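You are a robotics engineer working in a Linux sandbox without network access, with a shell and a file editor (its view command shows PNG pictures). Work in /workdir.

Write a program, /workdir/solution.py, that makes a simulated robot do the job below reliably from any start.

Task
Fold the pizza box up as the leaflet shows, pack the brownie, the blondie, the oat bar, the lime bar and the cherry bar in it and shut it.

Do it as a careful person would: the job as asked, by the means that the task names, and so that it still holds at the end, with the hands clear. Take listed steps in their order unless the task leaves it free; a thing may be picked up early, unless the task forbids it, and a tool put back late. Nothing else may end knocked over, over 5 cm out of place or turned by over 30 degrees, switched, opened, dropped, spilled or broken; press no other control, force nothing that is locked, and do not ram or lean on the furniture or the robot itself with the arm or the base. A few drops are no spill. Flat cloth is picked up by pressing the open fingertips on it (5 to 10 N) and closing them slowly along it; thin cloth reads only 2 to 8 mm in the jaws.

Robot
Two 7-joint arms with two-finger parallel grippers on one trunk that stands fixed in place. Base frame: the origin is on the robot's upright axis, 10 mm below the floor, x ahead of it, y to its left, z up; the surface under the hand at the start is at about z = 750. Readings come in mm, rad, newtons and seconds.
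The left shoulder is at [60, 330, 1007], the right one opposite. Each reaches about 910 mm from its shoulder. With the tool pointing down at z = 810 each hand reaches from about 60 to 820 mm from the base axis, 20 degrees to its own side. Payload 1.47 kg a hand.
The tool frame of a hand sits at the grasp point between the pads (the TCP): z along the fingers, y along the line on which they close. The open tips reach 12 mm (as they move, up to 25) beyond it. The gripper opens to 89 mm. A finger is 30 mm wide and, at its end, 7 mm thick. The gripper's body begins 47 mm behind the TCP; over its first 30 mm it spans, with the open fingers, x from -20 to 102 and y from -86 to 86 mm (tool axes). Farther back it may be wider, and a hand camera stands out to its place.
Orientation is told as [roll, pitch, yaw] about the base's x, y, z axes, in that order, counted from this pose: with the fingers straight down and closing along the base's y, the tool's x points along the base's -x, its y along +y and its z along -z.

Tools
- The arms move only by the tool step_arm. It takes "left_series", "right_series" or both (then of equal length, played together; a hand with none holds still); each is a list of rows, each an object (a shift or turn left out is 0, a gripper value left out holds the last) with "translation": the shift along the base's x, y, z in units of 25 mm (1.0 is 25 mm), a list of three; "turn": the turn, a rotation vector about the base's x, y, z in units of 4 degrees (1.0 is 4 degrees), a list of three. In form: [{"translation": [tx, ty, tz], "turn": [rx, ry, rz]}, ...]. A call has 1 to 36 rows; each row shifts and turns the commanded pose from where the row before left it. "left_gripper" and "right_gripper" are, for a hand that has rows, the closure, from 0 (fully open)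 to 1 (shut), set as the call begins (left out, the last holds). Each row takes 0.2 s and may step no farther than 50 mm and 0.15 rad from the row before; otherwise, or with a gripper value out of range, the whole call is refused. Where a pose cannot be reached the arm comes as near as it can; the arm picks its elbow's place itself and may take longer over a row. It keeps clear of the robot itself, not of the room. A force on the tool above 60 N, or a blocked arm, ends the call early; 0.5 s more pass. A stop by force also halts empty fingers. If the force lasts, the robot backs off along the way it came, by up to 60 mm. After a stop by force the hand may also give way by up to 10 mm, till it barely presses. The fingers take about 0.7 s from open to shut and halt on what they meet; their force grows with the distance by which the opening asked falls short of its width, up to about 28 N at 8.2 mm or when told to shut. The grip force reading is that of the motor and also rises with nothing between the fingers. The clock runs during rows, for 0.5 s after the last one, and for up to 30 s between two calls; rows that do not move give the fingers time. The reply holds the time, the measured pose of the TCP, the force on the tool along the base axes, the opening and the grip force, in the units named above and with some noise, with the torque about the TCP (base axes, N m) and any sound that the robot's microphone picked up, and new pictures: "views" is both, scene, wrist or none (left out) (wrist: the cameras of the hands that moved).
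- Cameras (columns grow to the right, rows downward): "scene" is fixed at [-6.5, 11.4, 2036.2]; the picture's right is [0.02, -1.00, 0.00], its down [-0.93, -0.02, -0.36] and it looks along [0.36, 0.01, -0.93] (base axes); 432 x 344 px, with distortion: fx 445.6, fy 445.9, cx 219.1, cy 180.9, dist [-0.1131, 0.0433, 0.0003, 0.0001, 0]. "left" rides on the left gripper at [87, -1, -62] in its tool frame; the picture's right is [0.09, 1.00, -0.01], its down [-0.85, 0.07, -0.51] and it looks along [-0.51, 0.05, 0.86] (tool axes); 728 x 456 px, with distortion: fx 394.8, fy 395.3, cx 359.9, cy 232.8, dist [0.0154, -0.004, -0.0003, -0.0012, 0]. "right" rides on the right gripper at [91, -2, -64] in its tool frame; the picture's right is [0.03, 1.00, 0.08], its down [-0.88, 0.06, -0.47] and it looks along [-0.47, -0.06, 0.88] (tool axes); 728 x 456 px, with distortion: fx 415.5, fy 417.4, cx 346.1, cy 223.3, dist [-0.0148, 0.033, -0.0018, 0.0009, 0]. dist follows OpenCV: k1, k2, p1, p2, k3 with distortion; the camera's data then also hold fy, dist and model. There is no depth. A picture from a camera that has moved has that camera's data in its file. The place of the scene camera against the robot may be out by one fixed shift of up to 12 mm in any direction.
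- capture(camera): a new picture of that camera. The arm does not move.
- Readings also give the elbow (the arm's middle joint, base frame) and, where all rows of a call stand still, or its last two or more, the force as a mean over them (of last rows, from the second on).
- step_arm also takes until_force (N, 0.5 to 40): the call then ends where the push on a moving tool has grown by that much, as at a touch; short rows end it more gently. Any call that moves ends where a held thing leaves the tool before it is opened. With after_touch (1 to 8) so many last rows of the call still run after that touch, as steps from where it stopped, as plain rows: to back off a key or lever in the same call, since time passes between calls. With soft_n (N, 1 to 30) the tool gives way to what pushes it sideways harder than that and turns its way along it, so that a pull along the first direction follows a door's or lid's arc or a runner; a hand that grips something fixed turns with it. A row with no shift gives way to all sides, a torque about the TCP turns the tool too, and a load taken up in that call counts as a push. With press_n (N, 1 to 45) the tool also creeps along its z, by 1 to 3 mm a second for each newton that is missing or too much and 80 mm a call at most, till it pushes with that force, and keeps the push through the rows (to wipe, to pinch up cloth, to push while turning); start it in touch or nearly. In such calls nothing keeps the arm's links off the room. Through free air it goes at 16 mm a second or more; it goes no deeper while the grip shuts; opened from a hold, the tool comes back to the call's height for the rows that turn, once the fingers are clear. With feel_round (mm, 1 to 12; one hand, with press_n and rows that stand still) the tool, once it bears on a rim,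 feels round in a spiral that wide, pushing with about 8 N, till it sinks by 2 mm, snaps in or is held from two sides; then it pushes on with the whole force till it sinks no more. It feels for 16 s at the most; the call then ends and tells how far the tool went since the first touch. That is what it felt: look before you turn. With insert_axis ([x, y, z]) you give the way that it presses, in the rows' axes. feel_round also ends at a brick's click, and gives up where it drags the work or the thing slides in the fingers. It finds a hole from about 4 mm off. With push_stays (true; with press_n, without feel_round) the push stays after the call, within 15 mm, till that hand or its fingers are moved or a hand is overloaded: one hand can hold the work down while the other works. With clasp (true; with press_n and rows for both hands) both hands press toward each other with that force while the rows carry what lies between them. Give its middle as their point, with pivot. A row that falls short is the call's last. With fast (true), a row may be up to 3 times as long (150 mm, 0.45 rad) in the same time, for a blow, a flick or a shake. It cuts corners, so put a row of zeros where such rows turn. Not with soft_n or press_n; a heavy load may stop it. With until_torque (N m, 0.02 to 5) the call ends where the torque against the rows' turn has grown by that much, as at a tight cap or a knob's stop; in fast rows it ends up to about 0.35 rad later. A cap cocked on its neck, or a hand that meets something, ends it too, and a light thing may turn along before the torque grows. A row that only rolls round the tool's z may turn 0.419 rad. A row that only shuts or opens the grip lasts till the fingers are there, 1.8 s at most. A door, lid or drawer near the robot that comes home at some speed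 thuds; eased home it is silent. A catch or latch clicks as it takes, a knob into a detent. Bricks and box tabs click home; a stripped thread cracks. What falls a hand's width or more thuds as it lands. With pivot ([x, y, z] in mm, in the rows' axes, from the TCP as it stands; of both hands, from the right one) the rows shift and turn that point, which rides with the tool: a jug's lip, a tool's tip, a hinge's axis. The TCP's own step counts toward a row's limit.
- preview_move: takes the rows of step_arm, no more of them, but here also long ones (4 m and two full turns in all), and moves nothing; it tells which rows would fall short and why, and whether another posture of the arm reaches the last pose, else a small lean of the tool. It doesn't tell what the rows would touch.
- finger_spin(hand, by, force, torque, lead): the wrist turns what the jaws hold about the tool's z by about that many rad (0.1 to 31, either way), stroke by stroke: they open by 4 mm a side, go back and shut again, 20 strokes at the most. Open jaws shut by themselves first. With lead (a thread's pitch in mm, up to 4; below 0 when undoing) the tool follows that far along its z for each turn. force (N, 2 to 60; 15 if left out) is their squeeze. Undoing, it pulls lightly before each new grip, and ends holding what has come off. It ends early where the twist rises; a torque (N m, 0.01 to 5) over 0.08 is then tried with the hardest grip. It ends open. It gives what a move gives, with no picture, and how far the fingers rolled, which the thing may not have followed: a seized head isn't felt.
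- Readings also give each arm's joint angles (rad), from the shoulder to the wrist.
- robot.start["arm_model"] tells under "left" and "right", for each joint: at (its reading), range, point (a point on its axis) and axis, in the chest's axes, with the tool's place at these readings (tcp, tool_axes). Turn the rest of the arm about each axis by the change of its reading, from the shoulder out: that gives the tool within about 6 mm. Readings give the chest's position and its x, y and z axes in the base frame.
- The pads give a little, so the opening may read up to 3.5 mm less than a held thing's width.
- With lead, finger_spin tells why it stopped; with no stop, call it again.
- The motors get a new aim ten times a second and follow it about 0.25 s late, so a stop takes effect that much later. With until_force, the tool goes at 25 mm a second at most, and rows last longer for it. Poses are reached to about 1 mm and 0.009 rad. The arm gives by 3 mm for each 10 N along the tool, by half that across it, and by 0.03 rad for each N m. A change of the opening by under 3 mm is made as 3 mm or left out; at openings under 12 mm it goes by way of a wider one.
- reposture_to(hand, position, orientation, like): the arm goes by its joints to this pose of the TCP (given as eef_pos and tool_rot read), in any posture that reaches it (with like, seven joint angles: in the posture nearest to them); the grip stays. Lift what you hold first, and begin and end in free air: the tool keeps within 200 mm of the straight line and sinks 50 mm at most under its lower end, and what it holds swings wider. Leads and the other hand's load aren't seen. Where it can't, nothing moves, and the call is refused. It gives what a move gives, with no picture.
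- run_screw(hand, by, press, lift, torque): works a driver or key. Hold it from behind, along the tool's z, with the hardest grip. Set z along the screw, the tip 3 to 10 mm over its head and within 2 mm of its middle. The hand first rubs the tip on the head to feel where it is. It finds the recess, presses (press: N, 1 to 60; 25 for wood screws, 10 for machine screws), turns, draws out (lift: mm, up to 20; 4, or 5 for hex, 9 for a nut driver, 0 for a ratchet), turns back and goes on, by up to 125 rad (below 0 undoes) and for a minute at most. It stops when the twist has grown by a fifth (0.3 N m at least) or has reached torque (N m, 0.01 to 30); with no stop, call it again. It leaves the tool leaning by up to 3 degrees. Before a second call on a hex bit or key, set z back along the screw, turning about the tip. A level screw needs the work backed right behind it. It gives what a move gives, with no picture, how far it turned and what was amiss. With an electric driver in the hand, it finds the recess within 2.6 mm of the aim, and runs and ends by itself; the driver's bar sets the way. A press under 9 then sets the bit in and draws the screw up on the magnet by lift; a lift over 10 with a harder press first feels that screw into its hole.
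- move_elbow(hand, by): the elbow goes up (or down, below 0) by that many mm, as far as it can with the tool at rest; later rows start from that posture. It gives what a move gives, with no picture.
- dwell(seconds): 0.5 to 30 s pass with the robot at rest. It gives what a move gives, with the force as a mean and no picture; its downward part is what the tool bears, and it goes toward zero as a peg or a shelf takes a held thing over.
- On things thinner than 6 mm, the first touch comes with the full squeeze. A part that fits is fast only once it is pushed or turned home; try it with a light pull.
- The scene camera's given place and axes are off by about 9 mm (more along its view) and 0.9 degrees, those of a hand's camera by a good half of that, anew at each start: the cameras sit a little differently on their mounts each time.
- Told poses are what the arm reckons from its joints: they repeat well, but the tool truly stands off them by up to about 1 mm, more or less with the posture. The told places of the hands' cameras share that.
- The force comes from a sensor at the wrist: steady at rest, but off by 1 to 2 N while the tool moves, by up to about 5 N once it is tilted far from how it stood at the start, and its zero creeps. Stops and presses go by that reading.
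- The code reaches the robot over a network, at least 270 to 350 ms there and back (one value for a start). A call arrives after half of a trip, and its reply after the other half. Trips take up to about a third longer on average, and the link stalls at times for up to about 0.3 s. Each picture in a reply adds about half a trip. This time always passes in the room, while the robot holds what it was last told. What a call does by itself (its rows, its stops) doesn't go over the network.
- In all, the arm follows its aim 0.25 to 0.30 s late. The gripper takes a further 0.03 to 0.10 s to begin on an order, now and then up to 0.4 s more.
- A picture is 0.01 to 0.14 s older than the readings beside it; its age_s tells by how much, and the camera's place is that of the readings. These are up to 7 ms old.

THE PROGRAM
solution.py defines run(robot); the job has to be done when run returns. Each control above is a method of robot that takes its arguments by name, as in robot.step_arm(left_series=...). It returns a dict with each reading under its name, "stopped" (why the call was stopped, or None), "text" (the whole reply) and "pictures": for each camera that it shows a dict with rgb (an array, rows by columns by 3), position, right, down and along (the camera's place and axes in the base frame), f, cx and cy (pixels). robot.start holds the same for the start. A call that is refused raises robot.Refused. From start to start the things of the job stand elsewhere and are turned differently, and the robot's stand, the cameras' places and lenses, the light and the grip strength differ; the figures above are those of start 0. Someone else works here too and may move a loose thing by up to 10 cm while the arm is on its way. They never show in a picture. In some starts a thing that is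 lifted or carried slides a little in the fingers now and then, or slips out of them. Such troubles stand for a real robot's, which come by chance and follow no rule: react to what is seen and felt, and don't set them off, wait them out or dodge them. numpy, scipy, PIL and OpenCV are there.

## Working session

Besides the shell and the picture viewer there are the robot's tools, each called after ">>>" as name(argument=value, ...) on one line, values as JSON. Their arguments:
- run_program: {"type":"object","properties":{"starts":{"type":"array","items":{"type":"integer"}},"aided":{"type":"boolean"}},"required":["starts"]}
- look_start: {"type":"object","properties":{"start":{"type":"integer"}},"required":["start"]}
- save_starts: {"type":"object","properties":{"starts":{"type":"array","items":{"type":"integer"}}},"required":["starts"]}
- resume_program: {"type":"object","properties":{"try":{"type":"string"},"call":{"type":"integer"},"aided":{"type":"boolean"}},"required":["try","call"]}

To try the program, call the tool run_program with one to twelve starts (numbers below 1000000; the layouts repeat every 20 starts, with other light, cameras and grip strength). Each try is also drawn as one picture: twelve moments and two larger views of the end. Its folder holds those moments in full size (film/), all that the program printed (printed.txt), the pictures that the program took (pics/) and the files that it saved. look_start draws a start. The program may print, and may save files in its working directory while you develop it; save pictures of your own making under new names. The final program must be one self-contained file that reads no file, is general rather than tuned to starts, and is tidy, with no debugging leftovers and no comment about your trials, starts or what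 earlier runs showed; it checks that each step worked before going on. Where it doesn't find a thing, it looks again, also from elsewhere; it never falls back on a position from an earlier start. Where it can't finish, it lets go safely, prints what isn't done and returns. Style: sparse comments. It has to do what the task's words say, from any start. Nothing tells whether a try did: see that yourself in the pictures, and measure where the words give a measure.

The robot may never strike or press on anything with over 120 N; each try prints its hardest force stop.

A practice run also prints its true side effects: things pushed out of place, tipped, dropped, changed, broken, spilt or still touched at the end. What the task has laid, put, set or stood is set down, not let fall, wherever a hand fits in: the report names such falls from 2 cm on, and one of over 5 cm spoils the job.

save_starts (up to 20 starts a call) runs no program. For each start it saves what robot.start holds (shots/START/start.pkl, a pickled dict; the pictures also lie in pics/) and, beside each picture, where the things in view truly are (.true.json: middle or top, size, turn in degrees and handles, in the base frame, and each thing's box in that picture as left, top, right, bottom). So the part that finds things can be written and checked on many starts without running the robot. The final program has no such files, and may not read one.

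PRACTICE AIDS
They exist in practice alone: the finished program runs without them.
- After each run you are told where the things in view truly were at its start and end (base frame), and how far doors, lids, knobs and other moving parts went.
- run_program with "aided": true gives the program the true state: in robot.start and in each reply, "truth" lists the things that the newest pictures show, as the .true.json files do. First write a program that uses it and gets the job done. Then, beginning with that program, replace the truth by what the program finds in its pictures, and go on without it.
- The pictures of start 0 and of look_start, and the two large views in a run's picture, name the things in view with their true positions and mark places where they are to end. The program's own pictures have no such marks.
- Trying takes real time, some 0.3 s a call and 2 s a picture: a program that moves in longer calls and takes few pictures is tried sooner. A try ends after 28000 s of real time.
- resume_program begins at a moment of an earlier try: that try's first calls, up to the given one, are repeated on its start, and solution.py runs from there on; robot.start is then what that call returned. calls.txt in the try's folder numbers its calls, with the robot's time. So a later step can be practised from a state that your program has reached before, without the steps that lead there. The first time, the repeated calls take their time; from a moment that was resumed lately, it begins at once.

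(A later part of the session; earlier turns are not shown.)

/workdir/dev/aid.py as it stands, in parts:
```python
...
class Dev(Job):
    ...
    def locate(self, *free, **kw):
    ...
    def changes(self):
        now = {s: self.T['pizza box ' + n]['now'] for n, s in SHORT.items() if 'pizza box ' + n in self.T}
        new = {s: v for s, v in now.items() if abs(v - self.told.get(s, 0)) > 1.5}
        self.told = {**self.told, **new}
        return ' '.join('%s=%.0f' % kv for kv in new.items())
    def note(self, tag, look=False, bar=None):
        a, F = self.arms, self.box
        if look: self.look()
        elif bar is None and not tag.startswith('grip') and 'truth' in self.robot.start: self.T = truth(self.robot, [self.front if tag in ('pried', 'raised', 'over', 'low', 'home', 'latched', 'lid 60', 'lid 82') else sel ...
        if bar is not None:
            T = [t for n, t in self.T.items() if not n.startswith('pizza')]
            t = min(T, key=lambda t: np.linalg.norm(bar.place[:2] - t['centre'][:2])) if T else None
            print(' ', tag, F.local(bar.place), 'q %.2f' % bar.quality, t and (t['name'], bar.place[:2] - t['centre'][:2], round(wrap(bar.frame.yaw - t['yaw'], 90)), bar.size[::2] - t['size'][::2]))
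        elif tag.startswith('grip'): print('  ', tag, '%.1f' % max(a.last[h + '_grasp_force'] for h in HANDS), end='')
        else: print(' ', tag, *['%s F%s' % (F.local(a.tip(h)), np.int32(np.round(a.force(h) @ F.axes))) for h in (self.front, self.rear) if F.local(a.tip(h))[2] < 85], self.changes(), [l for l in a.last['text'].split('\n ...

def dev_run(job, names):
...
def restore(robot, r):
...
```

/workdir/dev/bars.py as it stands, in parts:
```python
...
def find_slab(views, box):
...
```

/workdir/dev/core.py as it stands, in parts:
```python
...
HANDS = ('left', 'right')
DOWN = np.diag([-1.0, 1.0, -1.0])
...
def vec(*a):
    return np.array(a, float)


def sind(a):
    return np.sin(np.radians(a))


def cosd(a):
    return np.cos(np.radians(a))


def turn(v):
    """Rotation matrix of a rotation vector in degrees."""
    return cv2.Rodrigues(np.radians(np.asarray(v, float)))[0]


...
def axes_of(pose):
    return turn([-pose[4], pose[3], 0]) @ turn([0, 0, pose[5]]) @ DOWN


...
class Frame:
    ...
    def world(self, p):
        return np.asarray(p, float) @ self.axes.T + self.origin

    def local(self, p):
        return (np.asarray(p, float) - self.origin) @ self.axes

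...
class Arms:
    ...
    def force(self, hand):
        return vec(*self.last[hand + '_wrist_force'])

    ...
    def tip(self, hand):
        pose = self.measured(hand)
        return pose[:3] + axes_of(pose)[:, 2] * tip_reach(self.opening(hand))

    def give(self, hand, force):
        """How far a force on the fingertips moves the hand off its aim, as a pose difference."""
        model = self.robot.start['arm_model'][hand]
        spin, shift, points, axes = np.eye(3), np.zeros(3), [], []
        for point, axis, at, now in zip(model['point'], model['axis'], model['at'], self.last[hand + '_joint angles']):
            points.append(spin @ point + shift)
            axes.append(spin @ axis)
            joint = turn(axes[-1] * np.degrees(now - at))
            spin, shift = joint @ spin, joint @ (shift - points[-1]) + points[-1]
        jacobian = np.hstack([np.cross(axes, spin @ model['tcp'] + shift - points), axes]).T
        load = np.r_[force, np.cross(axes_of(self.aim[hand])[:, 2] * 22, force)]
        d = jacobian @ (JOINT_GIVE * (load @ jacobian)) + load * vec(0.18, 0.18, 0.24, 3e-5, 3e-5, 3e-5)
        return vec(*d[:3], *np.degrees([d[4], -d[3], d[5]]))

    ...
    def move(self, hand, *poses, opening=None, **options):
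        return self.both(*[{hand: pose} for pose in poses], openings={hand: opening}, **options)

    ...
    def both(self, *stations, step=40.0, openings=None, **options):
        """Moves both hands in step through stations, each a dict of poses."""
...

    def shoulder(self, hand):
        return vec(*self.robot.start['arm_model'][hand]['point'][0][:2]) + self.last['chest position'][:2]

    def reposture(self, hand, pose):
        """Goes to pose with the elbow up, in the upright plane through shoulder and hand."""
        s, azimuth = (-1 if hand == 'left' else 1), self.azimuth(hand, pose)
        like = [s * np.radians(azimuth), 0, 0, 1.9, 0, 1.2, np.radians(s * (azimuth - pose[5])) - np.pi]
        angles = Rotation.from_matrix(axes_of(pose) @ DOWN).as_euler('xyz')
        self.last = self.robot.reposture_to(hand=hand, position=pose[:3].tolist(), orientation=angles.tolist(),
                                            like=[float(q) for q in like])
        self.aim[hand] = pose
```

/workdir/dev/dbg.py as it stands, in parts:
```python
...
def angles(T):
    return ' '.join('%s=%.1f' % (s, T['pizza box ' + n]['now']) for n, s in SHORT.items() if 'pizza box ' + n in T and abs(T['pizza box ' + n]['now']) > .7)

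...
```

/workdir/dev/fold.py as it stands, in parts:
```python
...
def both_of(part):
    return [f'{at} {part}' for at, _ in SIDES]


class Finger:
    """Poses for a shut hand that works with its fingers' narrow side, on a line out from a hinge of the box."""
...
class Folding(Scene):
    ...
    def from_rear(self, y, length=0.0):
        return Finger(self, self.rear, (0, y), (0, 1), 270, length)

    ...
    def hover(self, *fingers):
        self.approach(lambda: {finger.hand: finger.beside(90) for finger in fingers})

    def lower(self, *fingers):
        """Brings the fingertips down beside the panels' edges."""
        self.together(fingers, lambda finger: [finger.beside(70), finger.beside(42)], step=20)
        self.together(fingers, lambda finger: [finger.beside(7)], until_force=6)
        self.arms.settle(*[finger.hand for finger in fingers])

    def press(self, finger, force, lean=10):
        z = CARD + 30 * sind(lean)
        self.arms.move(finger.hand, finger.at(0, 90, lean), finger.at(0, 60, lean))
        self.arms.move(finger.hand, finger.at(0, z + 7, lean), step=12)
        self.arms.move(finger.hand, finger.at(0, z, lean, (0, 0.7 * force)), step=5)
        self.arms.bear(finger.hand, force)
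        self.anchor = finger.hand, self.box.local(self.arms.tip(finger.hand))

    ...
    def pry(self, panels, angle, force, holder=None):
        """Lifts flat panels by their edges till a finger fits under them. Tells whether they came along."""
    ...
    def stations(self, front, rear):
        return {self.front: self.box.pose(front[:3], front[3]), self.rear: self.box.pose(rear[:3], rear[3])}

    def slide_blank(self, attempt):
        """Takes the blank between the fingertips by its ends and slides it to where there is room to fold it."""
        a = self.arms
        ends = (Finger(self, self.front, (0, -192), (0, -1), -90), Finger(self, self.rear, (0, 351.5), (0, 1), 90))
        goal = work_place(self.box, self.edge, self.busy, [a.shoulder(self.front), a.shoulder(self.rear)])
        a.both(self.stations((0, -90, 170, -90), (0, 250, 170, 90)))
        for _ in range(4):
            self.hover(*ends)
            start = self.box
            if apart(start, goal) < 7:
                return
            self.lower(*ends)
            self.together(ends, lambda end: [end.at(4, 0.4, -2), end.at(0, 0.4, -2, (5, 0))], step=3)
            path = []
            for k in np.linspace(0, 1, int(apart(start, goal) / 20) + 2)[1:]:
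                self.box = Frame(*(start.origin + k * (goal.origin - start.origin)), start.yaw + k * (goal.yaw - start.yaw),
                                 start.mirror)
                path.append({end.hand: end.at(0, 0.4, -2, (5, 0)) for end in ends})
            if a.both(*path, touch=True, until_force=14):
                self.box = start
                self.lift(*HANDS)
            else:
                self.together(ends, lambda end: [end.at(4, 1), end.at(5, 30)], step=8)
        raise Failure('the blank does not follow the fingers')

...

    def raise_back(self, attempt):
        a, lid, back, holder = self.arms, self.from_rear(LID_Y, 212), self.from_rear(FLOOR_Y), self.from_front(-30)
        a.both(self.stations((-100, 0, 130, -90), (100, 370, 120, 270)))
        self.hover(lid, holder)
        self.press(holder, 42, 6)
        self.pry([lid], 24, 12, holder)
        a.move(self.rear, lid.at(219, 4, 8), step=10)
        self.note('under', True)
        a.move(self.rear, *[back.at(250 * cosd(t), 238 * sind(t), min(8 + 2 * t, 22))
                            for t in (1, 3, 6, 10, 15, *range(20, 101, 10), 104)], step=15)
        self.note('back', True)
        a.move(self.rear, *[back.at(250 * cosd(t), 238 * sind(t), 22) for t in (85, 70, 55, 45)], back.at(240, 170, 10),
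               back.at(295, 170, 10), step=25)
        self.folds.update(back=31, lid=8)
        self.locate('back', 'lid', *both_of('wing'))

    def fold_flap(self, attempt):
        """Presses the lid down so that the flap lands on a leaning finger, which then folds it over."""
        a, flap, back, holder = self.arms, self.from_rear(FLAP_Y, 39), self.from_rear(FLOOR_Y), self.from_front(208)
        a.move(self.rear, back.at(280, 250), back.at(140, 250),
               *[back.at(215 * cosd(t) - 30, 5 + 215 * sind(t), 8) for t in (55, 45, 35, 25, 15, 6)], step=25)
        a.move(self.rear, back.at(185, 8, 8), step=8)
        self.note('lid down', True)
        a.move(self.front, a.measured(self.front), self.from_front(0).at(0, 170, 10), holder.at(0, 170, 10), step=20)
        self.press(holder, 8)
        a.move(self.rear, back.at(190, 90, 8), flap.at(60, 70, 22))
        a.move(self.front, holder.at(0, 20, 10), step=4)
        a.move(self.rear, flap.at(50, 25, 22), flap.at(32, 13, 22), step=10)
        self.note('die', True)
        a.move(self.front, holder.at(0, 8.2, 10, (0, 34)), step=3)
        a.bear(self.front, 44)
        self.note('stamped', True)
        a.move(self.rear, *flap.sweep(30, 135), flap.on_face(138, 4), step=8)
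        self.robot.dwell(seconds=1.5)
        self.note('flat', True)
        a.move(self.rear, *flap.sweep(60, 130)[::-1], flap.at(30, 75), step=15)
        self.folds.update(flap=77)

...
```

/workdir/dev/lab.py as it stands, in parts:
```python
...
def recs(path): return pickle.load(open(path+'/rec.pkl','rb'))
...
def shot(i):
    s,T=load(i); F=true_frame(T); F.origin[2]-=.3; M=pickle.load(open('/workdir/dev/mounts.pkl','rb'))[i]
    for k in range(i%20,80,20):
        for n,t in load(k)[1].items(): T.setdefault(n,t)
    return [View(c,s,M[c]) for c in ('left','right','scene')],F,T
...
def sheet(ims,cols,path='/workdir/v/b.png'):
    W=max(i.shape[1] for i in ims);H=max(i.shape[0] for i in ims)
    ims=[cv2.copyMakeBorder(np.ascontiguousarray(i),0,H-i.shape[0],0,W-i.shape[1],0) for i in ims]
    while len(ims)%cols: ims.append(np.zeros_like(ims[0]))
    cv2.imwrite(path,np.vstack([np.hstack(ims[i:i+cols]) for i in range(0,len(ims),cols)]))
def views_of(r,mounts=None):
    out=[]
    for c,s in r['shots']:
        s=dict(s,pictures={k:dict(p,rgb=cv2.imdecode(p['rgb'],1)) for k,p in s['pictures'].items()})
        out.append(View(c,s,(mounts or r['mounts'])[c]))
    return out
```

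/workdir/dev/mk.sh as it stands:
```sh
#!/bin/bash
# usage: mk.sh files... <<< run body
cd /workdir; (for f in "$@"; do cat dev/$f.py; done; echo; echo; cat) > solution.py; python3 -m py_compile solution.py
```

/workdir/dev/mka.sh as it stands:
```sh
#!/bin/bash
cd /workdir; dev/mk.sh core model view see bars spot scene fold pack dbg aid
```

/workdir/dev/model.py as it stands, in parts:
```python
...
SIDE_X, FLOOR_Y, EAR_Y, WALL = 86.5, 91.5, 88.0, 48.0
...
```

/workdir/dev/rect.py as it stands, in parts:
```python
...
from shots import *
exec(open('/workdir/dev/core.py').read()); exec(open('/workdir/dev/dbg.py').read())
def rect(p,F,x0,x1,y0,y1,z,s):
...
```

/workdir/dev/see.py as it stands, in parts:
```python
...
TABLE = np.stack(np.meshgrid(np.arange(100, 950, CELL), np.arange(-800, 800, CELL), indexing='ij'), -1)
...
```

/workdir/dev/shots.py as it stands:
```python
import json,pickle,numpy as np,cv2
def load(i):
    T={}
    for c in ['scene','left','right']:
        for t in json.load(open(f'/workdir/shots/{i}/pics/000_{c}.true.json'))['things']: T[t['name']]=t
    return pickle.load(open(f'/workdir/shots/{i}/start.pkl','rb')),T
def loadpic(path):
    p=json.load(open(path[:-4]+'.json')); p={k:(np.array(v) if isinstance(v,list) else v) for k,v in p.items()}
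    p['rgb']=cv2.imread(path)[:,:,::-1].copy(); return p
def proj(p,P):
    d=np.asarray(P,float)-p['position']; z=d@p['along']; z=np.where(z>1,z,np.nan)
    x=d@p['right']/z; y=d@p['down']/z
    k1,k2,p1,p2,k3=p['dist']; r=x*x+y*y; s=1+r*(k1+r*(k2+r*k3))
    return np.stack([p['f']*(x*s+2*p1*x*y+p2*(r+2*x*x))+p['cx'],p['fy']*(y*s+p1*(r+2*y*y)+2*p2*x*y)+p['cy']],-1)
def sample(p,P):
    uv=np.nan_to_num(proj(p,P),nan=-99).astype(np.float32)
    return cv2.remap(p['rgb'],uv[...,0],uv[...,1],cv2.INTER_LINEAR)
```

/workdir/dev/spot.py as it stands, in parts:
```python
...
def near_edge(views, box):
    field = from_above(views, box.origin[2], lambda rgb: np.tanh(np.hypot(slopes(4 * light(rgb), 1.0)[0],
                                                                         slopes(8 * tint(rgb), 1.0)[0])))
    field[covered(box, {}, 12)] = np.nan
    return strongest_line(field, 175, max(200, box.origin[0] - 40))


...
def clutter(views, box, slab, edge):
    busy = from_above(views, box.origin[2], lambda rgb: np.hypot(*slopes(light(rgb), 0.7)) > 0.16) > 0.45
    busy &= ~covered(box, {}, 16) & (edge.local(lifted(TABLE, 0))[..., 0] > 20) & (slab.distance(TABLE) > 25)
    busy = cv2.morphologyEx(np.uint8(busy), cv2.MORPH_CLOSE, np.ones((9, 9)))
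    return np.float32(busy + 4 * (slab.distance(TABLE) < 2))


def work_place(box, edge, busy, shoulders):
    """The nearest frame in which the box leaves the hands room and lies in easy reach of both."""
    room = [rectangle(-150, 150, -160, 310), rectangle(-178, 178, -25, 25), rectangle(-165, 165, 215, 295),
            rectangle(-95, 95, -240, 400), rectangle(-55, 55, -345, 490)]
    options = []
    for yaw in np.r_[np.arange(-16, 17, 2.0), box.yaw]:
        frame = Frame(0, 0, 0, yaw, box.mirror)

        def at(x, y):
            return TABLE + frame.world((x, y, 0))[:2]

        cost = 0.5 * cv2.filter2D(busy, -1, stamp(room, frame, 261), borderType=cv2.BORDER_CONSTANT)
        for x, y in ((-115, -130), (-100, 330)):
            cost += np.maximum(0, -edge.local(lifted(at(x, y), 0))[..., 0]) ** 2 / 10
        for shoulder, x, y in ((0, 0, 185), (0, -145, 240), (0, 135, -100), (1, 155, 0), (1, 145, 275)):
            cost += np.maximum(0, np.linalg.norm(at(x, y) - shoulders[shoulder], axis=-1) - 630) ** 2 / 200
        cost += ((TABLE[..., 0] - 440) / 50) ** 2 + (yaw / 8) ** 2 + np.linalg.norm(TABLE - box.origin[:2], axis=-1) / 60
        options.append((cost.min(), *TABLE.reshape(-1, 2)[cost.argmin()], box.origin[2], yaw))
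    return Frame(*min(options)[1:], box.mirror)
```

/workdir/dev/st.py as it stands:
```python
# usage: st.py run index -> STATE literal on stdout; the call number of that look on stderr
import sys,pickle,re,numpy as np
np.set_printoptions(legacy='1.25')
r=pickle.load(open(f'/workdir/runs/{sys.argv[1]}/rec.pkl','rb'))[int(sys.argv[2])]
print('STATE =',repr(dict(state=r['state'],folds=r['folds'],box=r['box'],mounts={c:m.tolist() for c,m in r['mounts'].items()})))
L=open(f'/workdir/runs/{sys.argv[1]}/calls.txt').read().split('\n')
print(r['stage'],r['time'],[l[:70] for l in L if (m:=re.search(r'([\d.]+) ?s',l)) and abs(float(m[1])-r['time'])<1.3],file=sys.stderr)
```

```bash
cd /workdir && cat > dev/t_place.py <<'EOF'
exec(open('/workdir/dev/lab.py').read())
from multiprocessing import Pool
def one(i):
    views,F,T=shot(i)
    slab=find_slab(views,F); edge=near_edge(views,F); busy=clutter(views,F,slab,edge)
    sh=[vec(60,-330),vec(60,330)][::F.mirror]
    G=work_place(F,edge,busy,sh)
    d=lambda k,x,y:int(np.linalg.norm(G.world((x,y,0))[:2]-sh[k]))
    return '%2d from %s %.0f to %s %.0f edge %.0f %.0f slab %s %.0f near: flap %d front %d ear %d side %d far: %d %d %d %d'%(i,F.origin[:2],F.yaw,G.origin[:2],G.yaw,edge.origin[0],edge.yaw,G.local(slab.place)[:2],slab.frame.yaw,d(1,0,380),d(0,0,-215),d(0,-125,-120),d(0,-155,0),d(0,0,185),d(0,-145,240),d(1,155,0),d(1,145,275))
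if __name__=='__main__':
    with Pool(4) as p:
        for l in p.map(one,range(20)): print(l)
EOF
nproc; time python3 dev/t_place.py
```

```text
2
 0 from [399.  26.] 6 to [380.  24.] 0 edge 223 4 slab [ 221.7 -143.1] -1 near: flap 328 front 348 ear 304 side 390 far: 626 619 565 466
 1 from [ 460.  -170.8] 29 to [368. -76.] 10 edge 231 6 slab [256.   40.9] 14 near: flap 244 front 347 ear 235 side 275 far: 516 481 596 417
 2 from [468.5 -78. ] 34 to [444. -12.] 4 edge 319 7 slab [262.5 -12.2] 10 near: flap 359 front 412 ear 328 side 383 far: 624 590 632 512
 3 from [453.3  86.3] -15 to [380.  40.] -2 edge 255 -6 slab [248.6 -11.6] -13 near: flap 345 front 348 ear 318 side 410 far: 643 641 559 474
 4 from [ 467.1 -138.9] 6 to [420. -44.] 2 edge 291 -2 slab [278.9  28. ] 2 near: flap 346 front 374 ear 288 side 347 far: 588 560 633 504
 5 from [408.3 -57.7] 2 to [396. -56.] 0 edge 251 -1 slab [219.6  38.6] -1 near: flap 336 front 341 ear 261 side 328 far: 568 548 624 493
 6 from [460.1 -26.9] -0 to [436. -12.] 0 edge 279 -4 slab [239.5   7.9] 3 near: flap 377 front 389 ear 319 side 387 far: 628 603 631 525
 7 from [ 508.  -131.1] 8 to [472.   0.] 0 edge 359 -2 slab [247.5  -4.4] -5 near: flap 415 front 427 ear 355 side 418 far: 659 629 656 559
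 8 from [389.1  18.4] 9 to [388.  20.] -2 edge 219 -2 slab [226.6  63.1] -9 near: flap 348 front 347 ear 307 side 395 far: 630 624 576 484
 9 from [ 427.2 -192.1] 19 to [372. -88.] 0 edge 227 -3 slab [237.  143.6] -6 near: flap 314 front 313 ear 223 side 288 far: 528 510 626 478
10 from [452.1 169. ] -22 to [428.   8.] 4 edge 315 2 slab [267.1 -41.5] 1 near: flap 346 front 402 ear 327 side 390 far: 631 603 608 494
11 from [351.  -14.7] -5 to [360.  -4.] -2 edge 199 -2 slab [219.4   8.5] -9 near: flap 316 front 312 ear 271 side 361 far: 595 593 567 459
12 from [391.7 -58.5] -3 to [380.  40.] 4 edge 239 4 slab [231.5  16.9] 16 near: flap 346 front 314 ear 258 side 343 far: 579 572 608 495
13 from [379.9 -63.2] -5 to [408. -36.] 0 edge 271 -5 slab [232.4  79.1] -8 near: flap 348 front 356 ear 282 side 351 far: 592 571 622 501
14 from [406.8 -77.5] -2 to [396. -28.] 4 edge 219 0 slab [218.4  75. ] 8 near: flap 310 front 361 ear 279 side 343 far: 584 559 601 467
15 from [ 476.1 -203.1] 11 to [408. -68.] 4 edge 275 6 slab [239.1 311.3] -3 near: flap 322 front 366 ear 267 side 317 far: 558 525 634 486
16 from [427.7  35.3] 19 to [416.   8.] 0 edge 259 0 slab [225.5 -18.8] -11 near: flap 360 front 376 ear 317 side 393 far: 632 615 603 503
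17 from [ 600.1 -281.1] 10 to [492. -60.] 4 edge 375 -0 slab [244.1 109.6] 16 near: flap 405 front 450 ear 345 side 379 far: 618 567 698 567
18 from [443.6   9.2] 3 to [436.   0.] 2 edge 271 -2 slab [233.7 -47.2] 0 near: flap 366 front 400 ear 327 side 392 far: 633 607 622 513
19 from [533.   -0.6] -1 to [468.  -4.] 6 edge 355 4 slab [286. -43.] 0 near: flap 370 front 444 ear 353 side 400 far: 641 599 645 525
real	0m24.321s
user	0m46.775s
sys	0m0.582s
```

```bash
cd /workdir && python3 - <<'EOF'
import re
p='dev/core.py'; s=open(p).read()
old=s[s.index('    def give(self, hand, force):'):s.index('        load = np.r_[force')]
new='''    def chain(self, hand, angles):
        """The joints' points and axes, the TCP and the tool's axes at these joint angles."""
        model = self.robot.start['arm_model'][hand]
        spin, shift, points, axes = np.eye(3), vec(*self.robot.start['chest position']), [], []
        for point, axis, at, now in zip(model['point'], model['axis'], model['at'], angles):
            points.append(spin @ point + shift)
            axes.append(spin @ axis)
            joint = turn(axes[-1] * np.degrees(now - at))
            spin, shift = joint @ spin, joint @ (shift - points[-1]) + points[-1]
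        return np.array(points), np.array(axes), spin @ model['tcp'] + shift, spin @ np.transpose(model['tool_axes'])

    def give(self, hand, force):
        """How far a force on the fingertips moves the hand off its aim, as a pose difference."""
        points, axes, tcp, _ = self.chain(hand, self.last[hand + '_joint angles'])
        jacobian = np.hstack([np.cross(axes, tcp - points), axes]).T
'''
s=s.replace(old,new)
old=s[s.index('    def shoulder(self, hand):'):s.index('        angles = Rotation.from_matrix(axes_of(pose) @ DOWN)')]
new='''    def shoulder(self, hand):
        return self.chain(hand, [0])[0][0, :2]

    def reposture(self, hand, pose, tuck=0.0):
        """Goes to pose with the elbow up, tucked in by so many degrees."""
        s, azimuth = (-1 if hand == 'left' else 1), self.azimuth(hand, pose)

        def misses(q):
            _, axes, tcp, tool = self.chain(hand, q)
            return np.r_[(tcp - pose[:3]) / 300, (tool - axes_of(pose)).ravel(), axes[3, 2] + s * sind(tuck), (q - guess) / 50]

        guess = vec(s * np.radians(azimuth), 0, 0, 1.9, 0, 1.2, np.radians(s * (azimuth - pose[5])) - np.pi)
        like = least_squares(misses, guess).x
'''
s=s.replace(old,new).replace('''orientation=angles.tolist(),
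                                            like=[float(q) for q in like])''','orientation=angles.tolist(), like=like.tolist())')
open(p,'w').write(s)
p='dev/spot.py'; s=open(p).read()
s=s.replace('''        cost += ((TABLE[..., 0] - 440)''','''        cost += np.maximum(0, 320 - np.linalg.norm(at(0, 380) - shoulders[1], axis=-1)) ** 2 / 200
        cost += ((TABLE[..., 0] - 440)''')
open(p,'w').write(s)
EOF
python3 - <<'EOF'
exec(open('/workdir/dev/lab.py').read())
np.set_printoptions(precision=2)
s,T=load(21)
class R:
    start=s
    def reposture_to(self,hand,position,orientation,like):
        P,A,t,tool=a.chain(hand,like); print(np.array(like),P[3],t,np.abs(tool-axes_of(pose)).max().round(3)); return s
a=Arms(R())
for h,pose,t in (('left',vec(340,277,900,0,0,278),14),('left',vec(340,277,900,0,0,278),0),('left',vec(440,377,900,0,0,278),14),('left',vec(500,277,950,0,0,278),14),('left',vec(330,170,1100,12,0,0),0),('right',vec(340,-277,900,0,0,-278),14),('right',vec(400,-100,900,0,0,-90),0)):
    a.reposture(h,pose,t)
EOF
```

```text
[-0.24 -0.62  0.42  2.75  0.29  0.99  1.66] [ -63.53  277.41 1272.85] [340.06 276.9  900.07] 0.0
[ 0.19 -0.57 -0.    2.76 -0.    0.95  1.9 ] [ -52.92  351.63 1281.81] [340.16 276.97 900.05] 0.0
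[-1.03 -0.32  0.88  2.45  0.31  0.92  1.35] [  63.91  258.25 1296.03] [439.58 376.84 900.31] 0.0
[-1.21 -0.26  1.26  2.17  0.28  1.07  1.61] [  85.87  257.84 1294.8 ] [498.92 277.   950.39] 0.001
[ 0.46 -0.39 -0.    2.02  0.09  1.7  -2.68] [   4.43  357.75 1298.36] [ 330.05  169.95 1099.97] 0.0
[-0.24 -0.63  0.42  2.75  0.29  0.99  1.66] [ -63.55 -276.87 1272.84] [ 340.07 -276.9   900.07] 0.0
[ 0.59 -0.11  0.    2.37 -0.    0.88 -0.98] [  77.03 -318.3  1304.2 ] [400.06 -99.96 900.05] 0.0
```

```bash
cd /workdir && python3 - <<'EOF'
p='dev/fold.py'; s=open(p).read()
s=s.replace('''    def slide_blank(self, attempt):''','''    def regroup(self, front, rear, leaning=None):
        """Goes to high stations and raises the elbows. The elbow of a hand that is to lean out is tucked in."""
        a, poses = self.arms, self.stations(front, rear)
        a.both(poses)
        for hand in HANDS:
            a.reposture(hand, poses[hand], 14 * (hand == leaning))

    def slide_blank(self, attempt):''')
s=s.replace("a.both(self.stations((-100, 0, 130, -90), (100, 370, 120, 270)))","self.regroup((-100, 0, 130, -90), (50, 370, 130, 270), self.rear)")
s=s.replace("self.pry([lid], 24, 12, holder)","self.pry([lid], 30, 12, holder)")
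open(p,'w').write(s)
p='dev/aid.py'; s=open(p).read()
s=s.replace("self.changes(), [l for l","self.changes(), 'ELBOW %d' % a.last['left_elbow'][1] if a.last['left_elbow'][1] > 360 else '', [l for l")
s=s.replace("if F.local(a.tip(h))[2] < 85]","if F.local(a.tip(h))[2] < 85 or np.linalg.norm(a.force(h)) > 2.5]")
open(p,'w').write(s)
EOF
(python3 dev/st.py 083_start21 6; cat <<'EOF'
def run(robot): dev_run(restore(robot, STATE), 'raise_back fold_flap fold_wings')
EOF
) | dev/mka.sh
```

```text
raise_back 375.8 ['197 375.8 s step_arm', '198 376.1 s capture', '199 376.6 s capture', '200 377.0 s capture']
```

>>> resume_program(try="083_start21", call=197, aided=true)

```text
start 21: the program ran to its end; ended at 503 s after 71 calls; force stops 0; side effects: bake box lid is still touched; picture: runs/086_start21/film.png
truly, at the start (base frame, mm): pizza box middle [460.0, -171.0, 744.0], turned 29.0 degrees; brownie middle [628.0, -67.0, 766.0], turned 58.0 degrees; pizza box inside top [459.0, -169.0, 745.0], turned 29.0 degrees; blondie middle [602.0, 72.0, 765.0], turned 26.0 degrees; oat bar middle [655.0, -141.0, 765.0], turned 152.0 degrees; lime bar middle [612.0, 2.0, 766.0], turned 169.0 degrees; cherry bar middle [575.0, 146.0, 766.0], turned 109.0 degrees; pizza box right lid wing middle [438.0, 79.0, 744.0], turned to 0.0 degrees (shut 90.0, open 0.0); pizza box lid flap middle [300.0, 121.0, 744.0], turned to 0.0 degrees (shut 90.0, open 0.0); pizza box lid middle [351.0, 28.0, 744.0], turned to 0.0 degrees (shut 90.0, open 0.0); pizza box left side middle [362.0, -224.0, 744.0], turned to 0.0 degrees (shut 90.0, open 0.0); pizza box back wall middle [404.0, -69.0, 744.0], turned to -0.0 degrees (shut 90.0, open 0.0); pizza box right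 back ear middle [501.0, -17.0, 744.0], turned to 0.0 degrees (shut 90.0, open 0.0); pizza box front wall middle [515.0, -272.0, 744.0], turned to -0.0 degrees (shut 90.0, open 0.0); pizza box left back ear middle [307.0, -123.0, 744.0], turned to 0.0 degrees (shut 90.0, open 0.0); pizza box left front ear middle [419.0, -327.0, 744.0], turned to -0.0 degrees (shut 90.0, open 0.0)
truly, at the end (base frame, mm): pizza box middle [395.0, -99.0, 744.0], turned 8.0 degrees; brownie middle [628.0, -67.0, 766.0], turned 58.0 degrees; pizza box inside top [395.0, -98.0, 746.0], turned 8.0 degrees; blondie middle [602.0, 72.0, 765.0], turned 26.0 degrees; oat bar middle [655.0, -141.0, 765.0], turned 152.0 degrees; lime bar middle [612.0, 2.0, 766.0], turned 169.0 degrees; cherry bar middle [575.0, 146.0, 766.0], turned 109.0 degrees; pizza box right lid wing middle [461.0, 142.0, 751.0], turned to 21.3 degrees (shut 90.0, open 0.0); pizza box lid middle [363.0, 125.0, 744.0], turned to 0.0 degrees (shut 90.0, open 0.0); pizza box lid flap middle [349.0, 230.0, 744.0], turned to 0.8 degrees (shut 90.0, open 0.0); pizza box left lid wing middle [265.0, 114.0, 753.0], turned to 27.4 degrees (shut 90.0, open 0.0); pizza box back wall middle [379.0, 15.0, 744.0], turned to 0.2 degrees (shut 90.0, open 0.0); pizza box left back ear middle [325.0, -23.0, 767.0], turned to 95.3 degrees (shut 90.0, open 0.0); pizza box right back ear middle [441.0, -6.0, 767.0], turned to 94.6 degrees (shut 90.0, open 0.0); pizza box left side middle [310.0, -111.0, 769.0], turned to 91.6 degrees (shut 90.0, open 0.0); marble slab middle [614.0, 9.0, 749.0], turned -76.0 degrees
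truly, parts that move: pizza box right lid wing turns from 90 (shut) to 0 (open) degrees: 0 at the start, 0 to 44.3 on the way, 21.3 at the end; pizza box lid flap turns from 90 (shut) to 0 (open) degrees: 0 at the start, 0 to 2.5 on the way, 0.8 at the end; pizza box lid turns from 90 (shut) to 0 (open) degrees: 0 at the start, -0.6 to 28.8 on the way, 0 at the end; pizza box left side turns from 90 (shut) to 0 (open) degrees: 0 at the start, 0 to 92 on the way, 91.6 at the end; pizza box back wall turns from 90 (shut) to 0 (open) degrees: -0 at the start, -0.1 to 0.6 on the way, 0.2 at the end; pizza box right back ear turns from 90 (shut) to 0 (open) degrees: 0 at the start, 0 to 94.8 on the way, 94.6 at the end; pizza box front wall turns from 90 (shut) to 0 (open) degrees: -0 at the start, -0 to 90.9 on the way, 89.4 at the end; pizza box left back ear turns from 90 (shut) to 0 (open) degrees: 0 at the start, 0 to 95.5 on the way, 95.3 at the end
raise_back
  L0 t=391 ok 0.69 moved 2.8 err [-1.3  1.2] -0.2 Ls=92 Rs=92 Lfe=90 Rfe=90 Lbe=95 Rbe=95 fw=89 wt=93 iw=86
  edge [ -2.8 -46.2   3. ] F[-1  1 42] [  0.3 366.6   0.4] F[0 4 0]   
  loaded [ -2.7 -46.7   3. ] F[-1 -5 42] [ -0.2 366.2   0.2] F[-1 10  2]   
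  pry [ -2.9 -48.1   3.1] F[ 0 -7 41] [  1.4 336.4 108. ] F[-1  8  3] lid=29 fl=2  
  released [ -2.7 -46.1   3.4] F[ 0 -1 42] [ -0.5 372.4  14.7] F[0 0 0] lid=6  
  under [ -2.7 -46.1   3.4] F[ 0  1 42] [ -0.5 374.1   1.8] F[ 0  0 -1]   
  back [ -2.8 -47.7   3.3] F[-1 -2 42]   
  L3 t=437 ok 0.54 moved 5.6 err [-0.3  5.2] 0.2 
fold_flap
  lid down [ -5.1 -44.6   3.3] F[-1 -2 42] [ -0.5 292.7   4.9] F[0 0 0] lid=0 Lw=27 Rw=21  
  die [  0.2 192.5  16.8] F[0 0 0] [ -0.1 358.6   6.8] F[ 1 -1 -1] lid=4  
  stamped [ -2.5 188.9   4.2] F[-2 -1 42] [ -0.4 358.8   7.2] F[ 0 -1 -1] lid=0 fl=1  
  flat [ -2.5 188.9   4.2] F[ 0  0 41] [ -0.6 306.5  16.9] F[ 0  0 -1]   
fold_wings
FAILED Failure('a pose is out of reach') [('dev_run', 1297), ('fold_wings', 1035), ('move', 138), ('both', 163), ('play', 134)] ['right hand out of reach, approached as far as the arm can: row 15 (row 15: the arm would meet the other arm; short by 3.0 mm and 0.087 rad)']
  failed [ 46.  266.1   4.3] F[-4  2 40]
```

```bash
cd /workdir && ls runs/086_start21/film; python3 - <<'EOF'
exec(open('/workdir/dev/lab.py').read())
R=recs('/workdir/runs/086_start21')
ims=[]
for i in (1,2):
    for v in views_of(R[i]):
        im=np.uint8(v.picture['rgb'])[:,:,::-1]
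        ims.append(cv2.resize(im if v.camera=='scene' else im[::-1,::-1],(480,300),interpolation=cv2.INTER_AREA))
    print(R[i]['time'],angles(R[i]['T']))
sheet(ims,3)
EOF
```

```text
00_240s.png
01_270s.png
02_284s.png
03_319s.png
04_360s.png
05_392s.png
06_417s.png
07_431s.png
08_448s.png
09_474s.png
10_482s.png
11_503s.png
419.8 Ls=91.6 Rs=91.6 Lbe=95.3 Rbe=94.6 fw=89.4 wt=93.1 iw=86.0 lid=5.6 fl=1.2
430.1 Ls=91.6 Rs=91.6 Lfe=89.6 Rfe=89.6 Lbe=95.3 Rbe=94.6 fw=89.4 wt=93.1 iw=86.0
```

View /workdir/v/b.png

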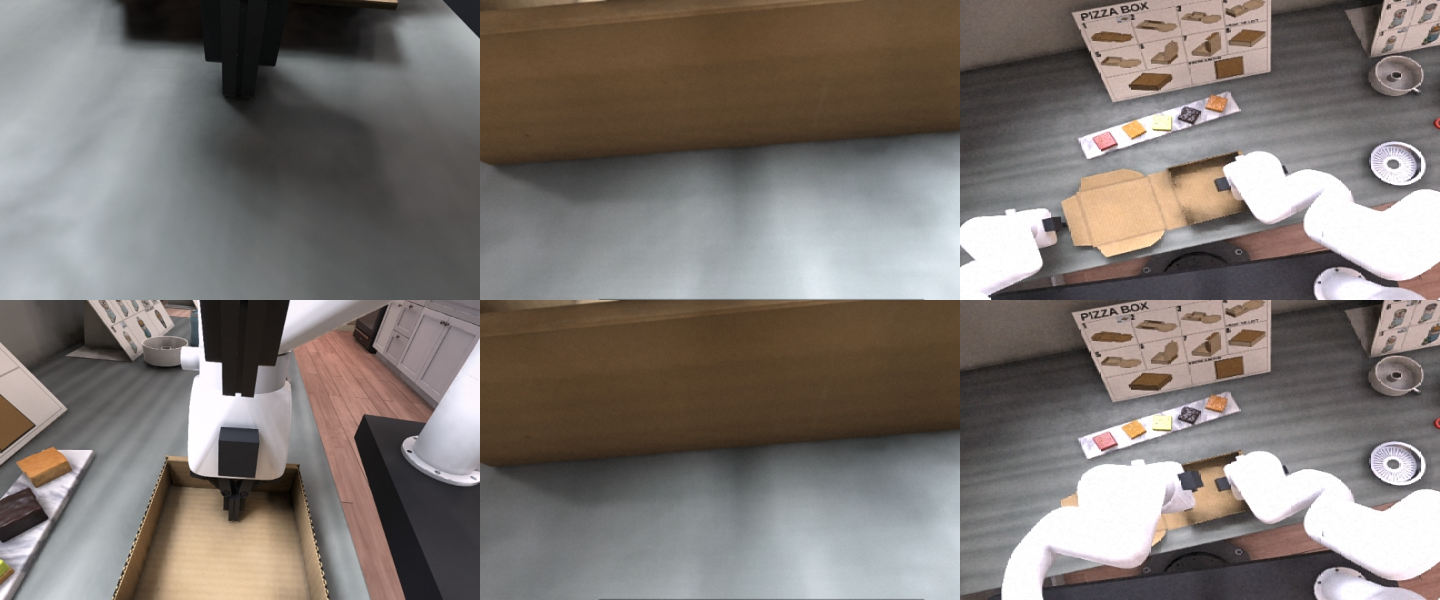

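```bash
cd /workdir && (python3 dev/st.py 086_start21 1; cat <<'EOF'
def run(robot):
    j = restore(robot, STATE); a = j.arms; back = j.from_rear(FLOOR_Y)
    for t in (1, 3, 6, 10, 15, 20, 25, 30, 35, 40, 50):
        a.move(j.rear, back.at(250 * cosd(t), 238 * sind(t), min(8 + 2 * t, 22)), step=15)
        j.note('t%d' % t)
EOF
) | dev/mka.sh
```

```text
raise_back 419.8 ['220 419.8 s step_arm', '221 420.1 s capture', '222 420.6 s capture']
```

>>> resume_program(try="086_start21", call=220, aided=true)

```text
start 21: the program ran to its end; ended at 439 s after 22 calls; force stops 0; side effects: bake box is still touched; bake box flap is still touched; picture: runs/087_start21/film.png
truly, at the start (base frame, mm): pizza box middle [460.0, -171.0, 744.0], turned 29.0 degrees; brownie middle [628.0, -67.0, 766.0], turned 58.0 degrees; pizza box inside top [459.0, -169.0, 745.0], turned 29.0 degrees; blondie middle [602.0, 72.0, 765.0], turned 26.0 degrees; oat bar middle [655.0, -141.0, 765.0], turned 152.0 degrees; lime bar middle [612.0, 2.0, 766.0], turned 169.0 degrees; cherry bar middle [575.0, 146.0, 766.0], turned 109.0 degrees; pizza box right lid wing middle [438.0, 79.0, 744.0], turned to 0.0 degrees (shut 90.0, open 0.0); pizza box lid flap middle [300.0, 121.0, 744.0], turned to 0.0 degrees (shut 90.0, open 0.0); pizza box lid middle [351.0, 28.0, 744.0], turned to 0.0 degrees (shut 90.0, open 0.0); pizza box left side middle [362.0, -224.0, 744.0], turned to 0.0 degrees (shut 90.0, open 0.0); pizza box back wall middle [404.0, -69.0, 744.0], turned to -0.0 degrees (shut 90.0, open 0.0); pizza box right back ear middle [501.0, -17.0, 744.0], turned to 0.0 degrees (shut 90.0, open 0.0); pizza box front wall middle [515.0, -272.0, 744.0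], turned to -0.0 degrees (shut 90.0, open 0.0); pizza box left back ear middle [307.0, -123.0, 744.0], turned to 0.0 degrees (shut 90.0, open 0.0); pizza box left front ear middle [419.0, -327.0, 744.0], turned to -0.0 degrees (shut 90.0, open 0.0)
truly, at the end (base frame, mm): pizza box middle [394.0, -92.0, 744.0], turned 8.0 degrees; brownie middle [628.0, -67.0, 766.0], turned 58.0 degrees; pizza box inside top [393.0, -91.0, 745.0], turned 8.0 degrees; blondie middle [602.0, 72.0, 765.0], turned 26.0 degrees; oat bar middle [655.0, -141.0, 765.0], turned 152.0 degrees; lime bar middle [612.0, 2.0, 766.0], turned 169.0 degrees; cherry bar middle [575.0, 146.0, 766.0], turned 109.0 degrees; pizza box inner wall middle [406.0, -176.0, 768.0], turned to 86.0 degrees (shut 90.0, open 0.0); pizza box lid flap middle [358.0, 152.0, 917.0], turned to 1.9 degrees (shut 90.0, open 0.0); pizza box front wall middle [407.0, -183.0, 768.0], turned to 89.4 degrees (shut 90.0, open 0.0); pizza box wall top middle [406.0, -180.0, 792.0], turned to 93.1 degrees (shut 90.0, open 0.0); pizza box left side middle [309.0, -105.0, 768.0], turned to 91.6 degrees (shut 90.0, open 0.0); pizza box right side middle [478.0, -80.0, 768.0], turned to 91.6 degrees (shut 90.0, open 0.0); pizza box left back ear middle [323.0, -16.0, 767.0], turned to 95.3 degrees (shut 90.0, open 0.0); pizza box lid middle [367.0, 93.0, 830.0], turned to 37.9 degrees (shut 90.0, open 0.0); pizza box right back ear middle [439.0, 1.0, 767.0], turned to 94.6 degrees (shut 90.0, open 0.0)
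truly, parts that move: pizza box right lid wing turns from 90 (shut) to 0 (open) degrees: 0 at the start, 0 to 21.4 on the way, 21.4 at the end; pizza box lid flap turns from 90 (shut) to 0 (open) degrees: 0 at the start, 0 to 2.5 on the way, 1.9 at the end; pizza box lid turns from 90 (shut) to 0 (open) degrees: 0 at the start, 0 to 37.9 on the way, 37.9 at the end; pizza box left side turns from 90 (shut) to 0 (open) degrees: 0 at the start, 0 to 91.6 on the way, 91.6 at the end; pizza box back wall turns from 90 (shut) to 0 (open) degrees: -0 at the start, -0 to -0 on the way, 0 at the end; pizza box right back ear turns from 90 (shut) to 0 (open) degrees: 0 at the start, 0 to 94.6 on the way, 94.6 at the end; pizza box front wall turns from 90 (shut) to 0 (open) degrees: -0 at the start, -0 to 89.4 on the way, 89.4 at the end; pizza box left back ear turns from 90 (shut) to 0 (open) degrees: 0 at the start, 0 to 95.3 on the way, 95.3 at the end
  t1 [ -3.1 -48.9   3.2] F[ 0 -4 42] [  0.5 359.4   2.2] F[0 9 2] Ls=92 Rs=92 Lbe=95 Rbe=95 fw=89 wt=93 iw=86 lid=6  
  t3 [ -3.1 -49.    3.2] F[-1 -4 44] [  0.3 355.6   9.5] F[ 0  1 -1] lid=9  
  t6 [ -3.1 -49.    3.2] F[-1 -5 44] [  0.1 354.3  19.8] F[ 1 -1 -1]   
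  t10 [ -3.1 -49.    3.2] F[-2 -4 44] [ -0.2 352.2  35.3] F[ 1 -1 -1] lid=13  
  t15 [ -3.1 -48.9   3.2] F[-1 -4 43] [ -0.5 347.5  55.5] F[ 0  0 -1] lid=16  
  t20 [ -3.1 -48.9   3.2] F[-1 -4 43] [ -0.  340.1  75.8] F[ 1  0 -1] Lfe=90 lid=19  
  t25 [ -3.1 -48.9   3.2] F[-1 -4 43] lid=21  
  t30 [ -3.1 -48.9   3.2] F[-1 -4 43] lid=24  
  t35 [ -3.1 -48.9   3.2] F[-1 -4 43] lid=27  
  t40 [ -3.  -48.8   3.2] F[-1 -4 43] lid=30 fl=2  
  t50 [ -3.  -48.8   3.2] F[-1 -4 44] lid=38
```

```bash
cd /workdir; for r in 065 067; do echo == $r; sed -n '/^def run/,$p' runs/${r}_start6/solution.py | tail -22 | cut -c1-220; tail -12 runs/${r}_start6/printed.txt | cut -c1-260; done
```

```text
== 065
def run(robot):
    j = Job(robot, 733); a = j.arms; A, B = j.A, j.B; F = j.box
    j.up(B, 120); j.up(A, 120)
    a.both({A: F.pose((-140, 0, 150), 0), B: F.pose((140, 240, 150), 180)})
    j.crease_wings(); j.relocate(); F = j.box
    a.both({A: F.pose((-100, 100, 120), -90), B: F.pose((100, 370, 120), 270)})
    j.pry_flap(); j.raise_back(); j.fold_lid_parts(160, 3)
    j.relocate(); j.close()
free t=330 [  2.5  48.  191.5] F [0.4 1.3 0.3] o0.0 oth [-0.1  0.1  0. ] Rbe=94.6 fw=89.4 wt=92.8 iw=86.3 bw=90.7 lid=20.3 Lw=94.9 Rw=92.9 fl=98.7 box [0.3 0. ] 0.1 
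l35 t=332 [  2.6  23.7 179.5] F [0.6 1.9 0.8] o0.0 oth [-0.3 -0.  -0.1] Rbe=94.6 fw=89.4 wt=92.8 iw=86.3 bw=90.7 lid=27.2 Lw=94.9 Rw=92.9 fl=98.7 box [ 0.3 -0.6] 0.1 
l45 t=334 [  2.5   2.8 163.6] F [0.5 2.1 1. ] o0.0 oth [0.1 0.3 0. ] Rbe=94.6 fw=89.4 wt=92.8 iw=86.3 bw=90.7 lid=38.5 Lw=94.9 Rw=92.9 fl=98.7 box [ 0.3 -1. ] 0.1 
l55 t=336 [  2.1 -16.3 144.2] F [0.7 2.1 1. ] o0.0 oth [-0.   0.3  0. ] Ls=91.5 Rs=91.5 fw=89.4 wt=92.8 bw=90.7 lid=50.2 Lw=94.9 Rw=92.9 fl=98.7 box [ 0.3 -1.2] 0.0 
l65 t=338 [  1.7 -30.8 120.7] F [0.8 1.  0.7] o0.0 oth [0.  0.  0.1] Ls=91.5 Rs=91.5 fw=89.4 wt=92.8 iw=86.3 lid=62.3 Lw=94.9 Rw=92.9 fl=98.7 box [ 0.3 -0. ] 0.0 
l72 t=340 [  1.7 -37.9 103.6] F [1.1 1.1 0.9] o0.0 oth [-0.1  0.1  0.2] Ls=91.5 Rs=91.5 fw=89.4 wt=92.8 iw=86.3 lid=69.3 Lw=94.9 Rw=92.9 fl=98.7 box [ 0.3 -0. ] 0.0 
l78 t=342 [  1.8 -43.1  88.1] F [0.9 0.8 0.8] o0.0 oth [-0.   0.1  0.1] Ls=91.5 Rs=91.5 fw=89.4 wt=92.8 iw=86.3 lid=75.3 Lw=94.9 Rw=92.9 fl=98.7 box [ 0.3 -0. ] 0.0 
l84 t=344 [  2.1 -46.4  72. ] F [1.2 1.1 0.8] o0.0 oth [0.1 0.  0.2] Ls=91.5 Rs=91.5 fw=89.4 wt=92.8 iw=86.3 lid=81.4 Lw=94.9 Rw=92.9 fl=98.6 box [ 0.3 -0. ] 0.0 
l90 t=345 [  2.2 -47.3  55.7] F [1.1 0.9 0.7] o0.0 oth [-0.   0.2  0.1] Ls=91.5 Rs=91.5 fw=89.4 wt=92.8 iw=86.3 lid=87.5 Lw=94.9 Rw=92.9 fl=98.5 box [ 0.3 -0. ] 0.0 
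f5 t=348 [  1.4 -46.7  46.4] F [1.2 0.7 0.8] o0.0 oth [ 0.  -0.1  0. ] Ls=91.5 Rs=91.5 fw=89.4 wt=92.8 iw=86.3 lid=91.4 Lw=94.9 Rw=92.9 fl=98.5 box [ 0.3 -0. ] 0.0 
f12 t=349 [  0.2 -45.9  45.5] F [1.8 0.  5.6] o0.0 oth [0.1 0.1 0. ] Ls=91.5 Rs=91.5 fw=89.4 wt=92.8 iw=86.3 lid=91.9 Lw=94.9 Rw=92.9 fl=98.3 box [ 0.3 -0. ] 0.0 
off t=359 [  1.7  -7.1 154.8] F [1.  0.9 0.3] o0.0 oth [ 0.1  0.  -0.1] Ls=91.5 Rs=91.5 fw=89.4 wt=92.8 iw=86.3 lid=60.2 Lw=94.8 Rw=92.8 fl=98.2 box [ 0.3 -0. ] 0.0 
== 067
def run(robot):
    j = Job(robot, 733); a = j.arms; A, B = j.A, j.B; F = j.box
    j.fold_lid_parts(172, 2, 138); j.relocate(); j.close()
rel t=291 [127.4 275.8  76.2] F [-0.   1.4  0. ] o0.0 oth [-0.9 -0.5 20.7] Ls=91.5 Rs=91.5 Lbe=94.9 Rbe=94.6 bw=25.6 Lw=21.3 Rw=97.2 fl=77.5 box [-0.2  7.6] -0.1 
most t=298 [-66.4 274.7   5.4] F [-1.7  1.5  8.5] o0.0 oth [-0.8 -1.9 21.5] Ls=91.5 Rs=91.5 Lbe=94.9 Rbe=94.6 bw=25.6 Lw=172.0 Rw=97.2 fl=77.5 box [-0.2  7.6] -0.1 
rel t=302 [-124.5  274.9   76.4] F [ 0.6  0.8 -0.3] o0.0 oth [-1.4 -0.9 21.9] Ls=91.5 Rs=91.5 Lbe=94.9 Rbe=94.6 bw=25.6 Lw=95.8 Rw=97.2 fl=77.5 box [-0.2  7.6] -0.1 
rocked t=311 [ -0.8  44.9 116.4] F [-0.1 -0.1  0.2] o0.0 oth [ 0.6  1.  -0.1] Ls=91.5 Rs=91.5 Lbe=94.9 fw=89.4 wt=92.8 iw=86.3 bw=24.7 lid=-1.2 Lw=95.8 Rw=97.2 fl=77.5 box [ 0.  -0.2] -0.0 
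up t=331 [ 1.5 46.4 85.1] F [0.3 1.4 1.9] o0.0 oth [ 0.1 -1.   6.6] Ls=91.5 Rs=91.5 Lbe=94.9 Rbe=94.6 bw=90.7 lid=58.6 Lw=95.7 Rw=97.1 fl=77.4 box [-0.1  0.3] -0.0 
l70 t=333 [ 0.9 43.3 73.4] F [0.7 2.2 4.2] o0.0 oth [ 0.  -2.2  7.1] Ls=91.5 Rs=91.5 Lbe=94.9 Rbe=94.6 fw=89.5 wt=92.8 iw=86.3 bw=90.7 lid=68.7 Lw=95.7 Rw=97.1 fl=84.5 box [-0.   0.2] 0.0 
l76 t=335 [ 0.8 41.1 65.7] F [1.1 0.7 2.1] o0.0 oth [-0.1 -2.   7.4] Rs=91.5 Lbe=94.9 Rbe=94.6 fw=89.5 wt=92.8 iw=86.3 bw=90.7 lid=76.2 Lw=95.7 Rw=97.1 fl=97.2 box [-0.   0.3] -0.1 
l82 t=338 [ 0.2 39.6 57.8] F [0.3 1.2 2.3] o0.0 oth [ 0.1 -2.1  7.2] Rs=91.5 Lbe=94.9 fw=89.5 wt=92.8 iw=86.3 bw=90.6 lid=82.2 Lw=95.7 Rw=97.1 fl=95.4 box [-0.   0.3] -0.1 
free t=340 [ 0.9 39.6 57.5] F [0.7 1.2 1.4] o0.0 oth [0.2 0.4 0.1] Ls=91.5 Rs=91.5 fw=89.4 wt=92.8 iw=86.3 bw=90.5 lid=82.3 Lw=95.7 Rw=97.1 fl=95.2 box [-0.   0.2] 0.0 
l90 t=343 [ 0.6 34.6 50.5] F [0.4 2.4 6.6] o0.0 oth [ 0.  -0.1  0.3] Ls=91.5 Rs=91.5 fw=89.4 wt=92.8 iw=86.3 bw=90.7 lid=91.5 Lw=95.7 Rw=97.1 fl=88.9 box [-0.   0.2] 0.0 
off t=352 [  1.5  56.2 133.6] F [ 0.6  1.2 -0.2] o0.0 oth [ 0.  -0.1  0.1] Ls=91.5 Rs=91.5 fw=89.4 wt=92.8 iw=86.3 bw=90.6 lid=91.6 Lw=95.7 Rw=97.1 fl=88.7 box [-0.   0.2] 0.0 
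later t=352 [  1.5  56.2 133.6] F [ 0.6  1.2 -0.2] o0.0 oth [ 0.  -0.1  0.1] Ls=91.5 Rs=91.5 fw=89.4 wt=92.8 iw=86.3 bw=90.6 lid=91.6 Lw=95.7 Rw=97.1 fl=88.7 box [-0.   0.2] 0.0 
```

```bash
cd /workdir && python3 - <<'EOF'
p='dev/fold.py'; s=open(p).read()
old=s[s.index("    def raise_back(self, attempt):"):s.index("    def fold_flap(self, attempt):")]
new='''    def raise_back(self, attempt):
        """Lifts the lid, and the back wall with it, by the end of a creased wing."""
        a = self.arms
        back = Finger(self, self.rear, (108, FLOOR_Y), (0, 1), 270, 210, (4, 0))
        holder = Finger(self, self.front, (40, -30), (0, -1), -270)
        self.regroup((-100, 0, 130, -90), (110, 320, 130, 270), self.rear)
        self.hover(back, holder)
        self.press(holder, 42, 6)
        self.lower(back)
        a.move(self.rear, back.at(213, 1.5, 3), back.at(204, 2, 4), back.at(201, 6, 12), back.at(198, 11, 20),
               back.at(195, 17, 22), step=2)
        self.note('under', True)
        a.move(self.rear, *[back.at(195 * cosd(t), 180 * sind(t), 22) for t in range(10, 101, 10)], step=12)
        self.note('back', True)
        a.move(self.rear, *[back.at(195 * cosd(t), 180 * sind(t), 22) for t in (85, 70, 55, 40, 30)], back.at(225, 80, 22), step=20)
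        a.move(self.rear, back.at(290, 90, 10), back.at(290, 170, 10))
        self.folds.update(back=36)
        self.locate('back', 'lid', *both_of('wing'))

'''
s=s.replace(old,new)
open(p,'w').write(s)
EOF
(python3 dev/st.py 083_start21 6; cat <<'EOF'
def run(robot): dev_run(restore(robot, STATE), 'raise_back fold_flap')
EOF
) | dev/mka.sh
```

```text
raise_back 375.8 ['197 375.8 s step_arm', '198 376.1 s capture', '199 376.6 s capture', '200 377.0 s capture']
```

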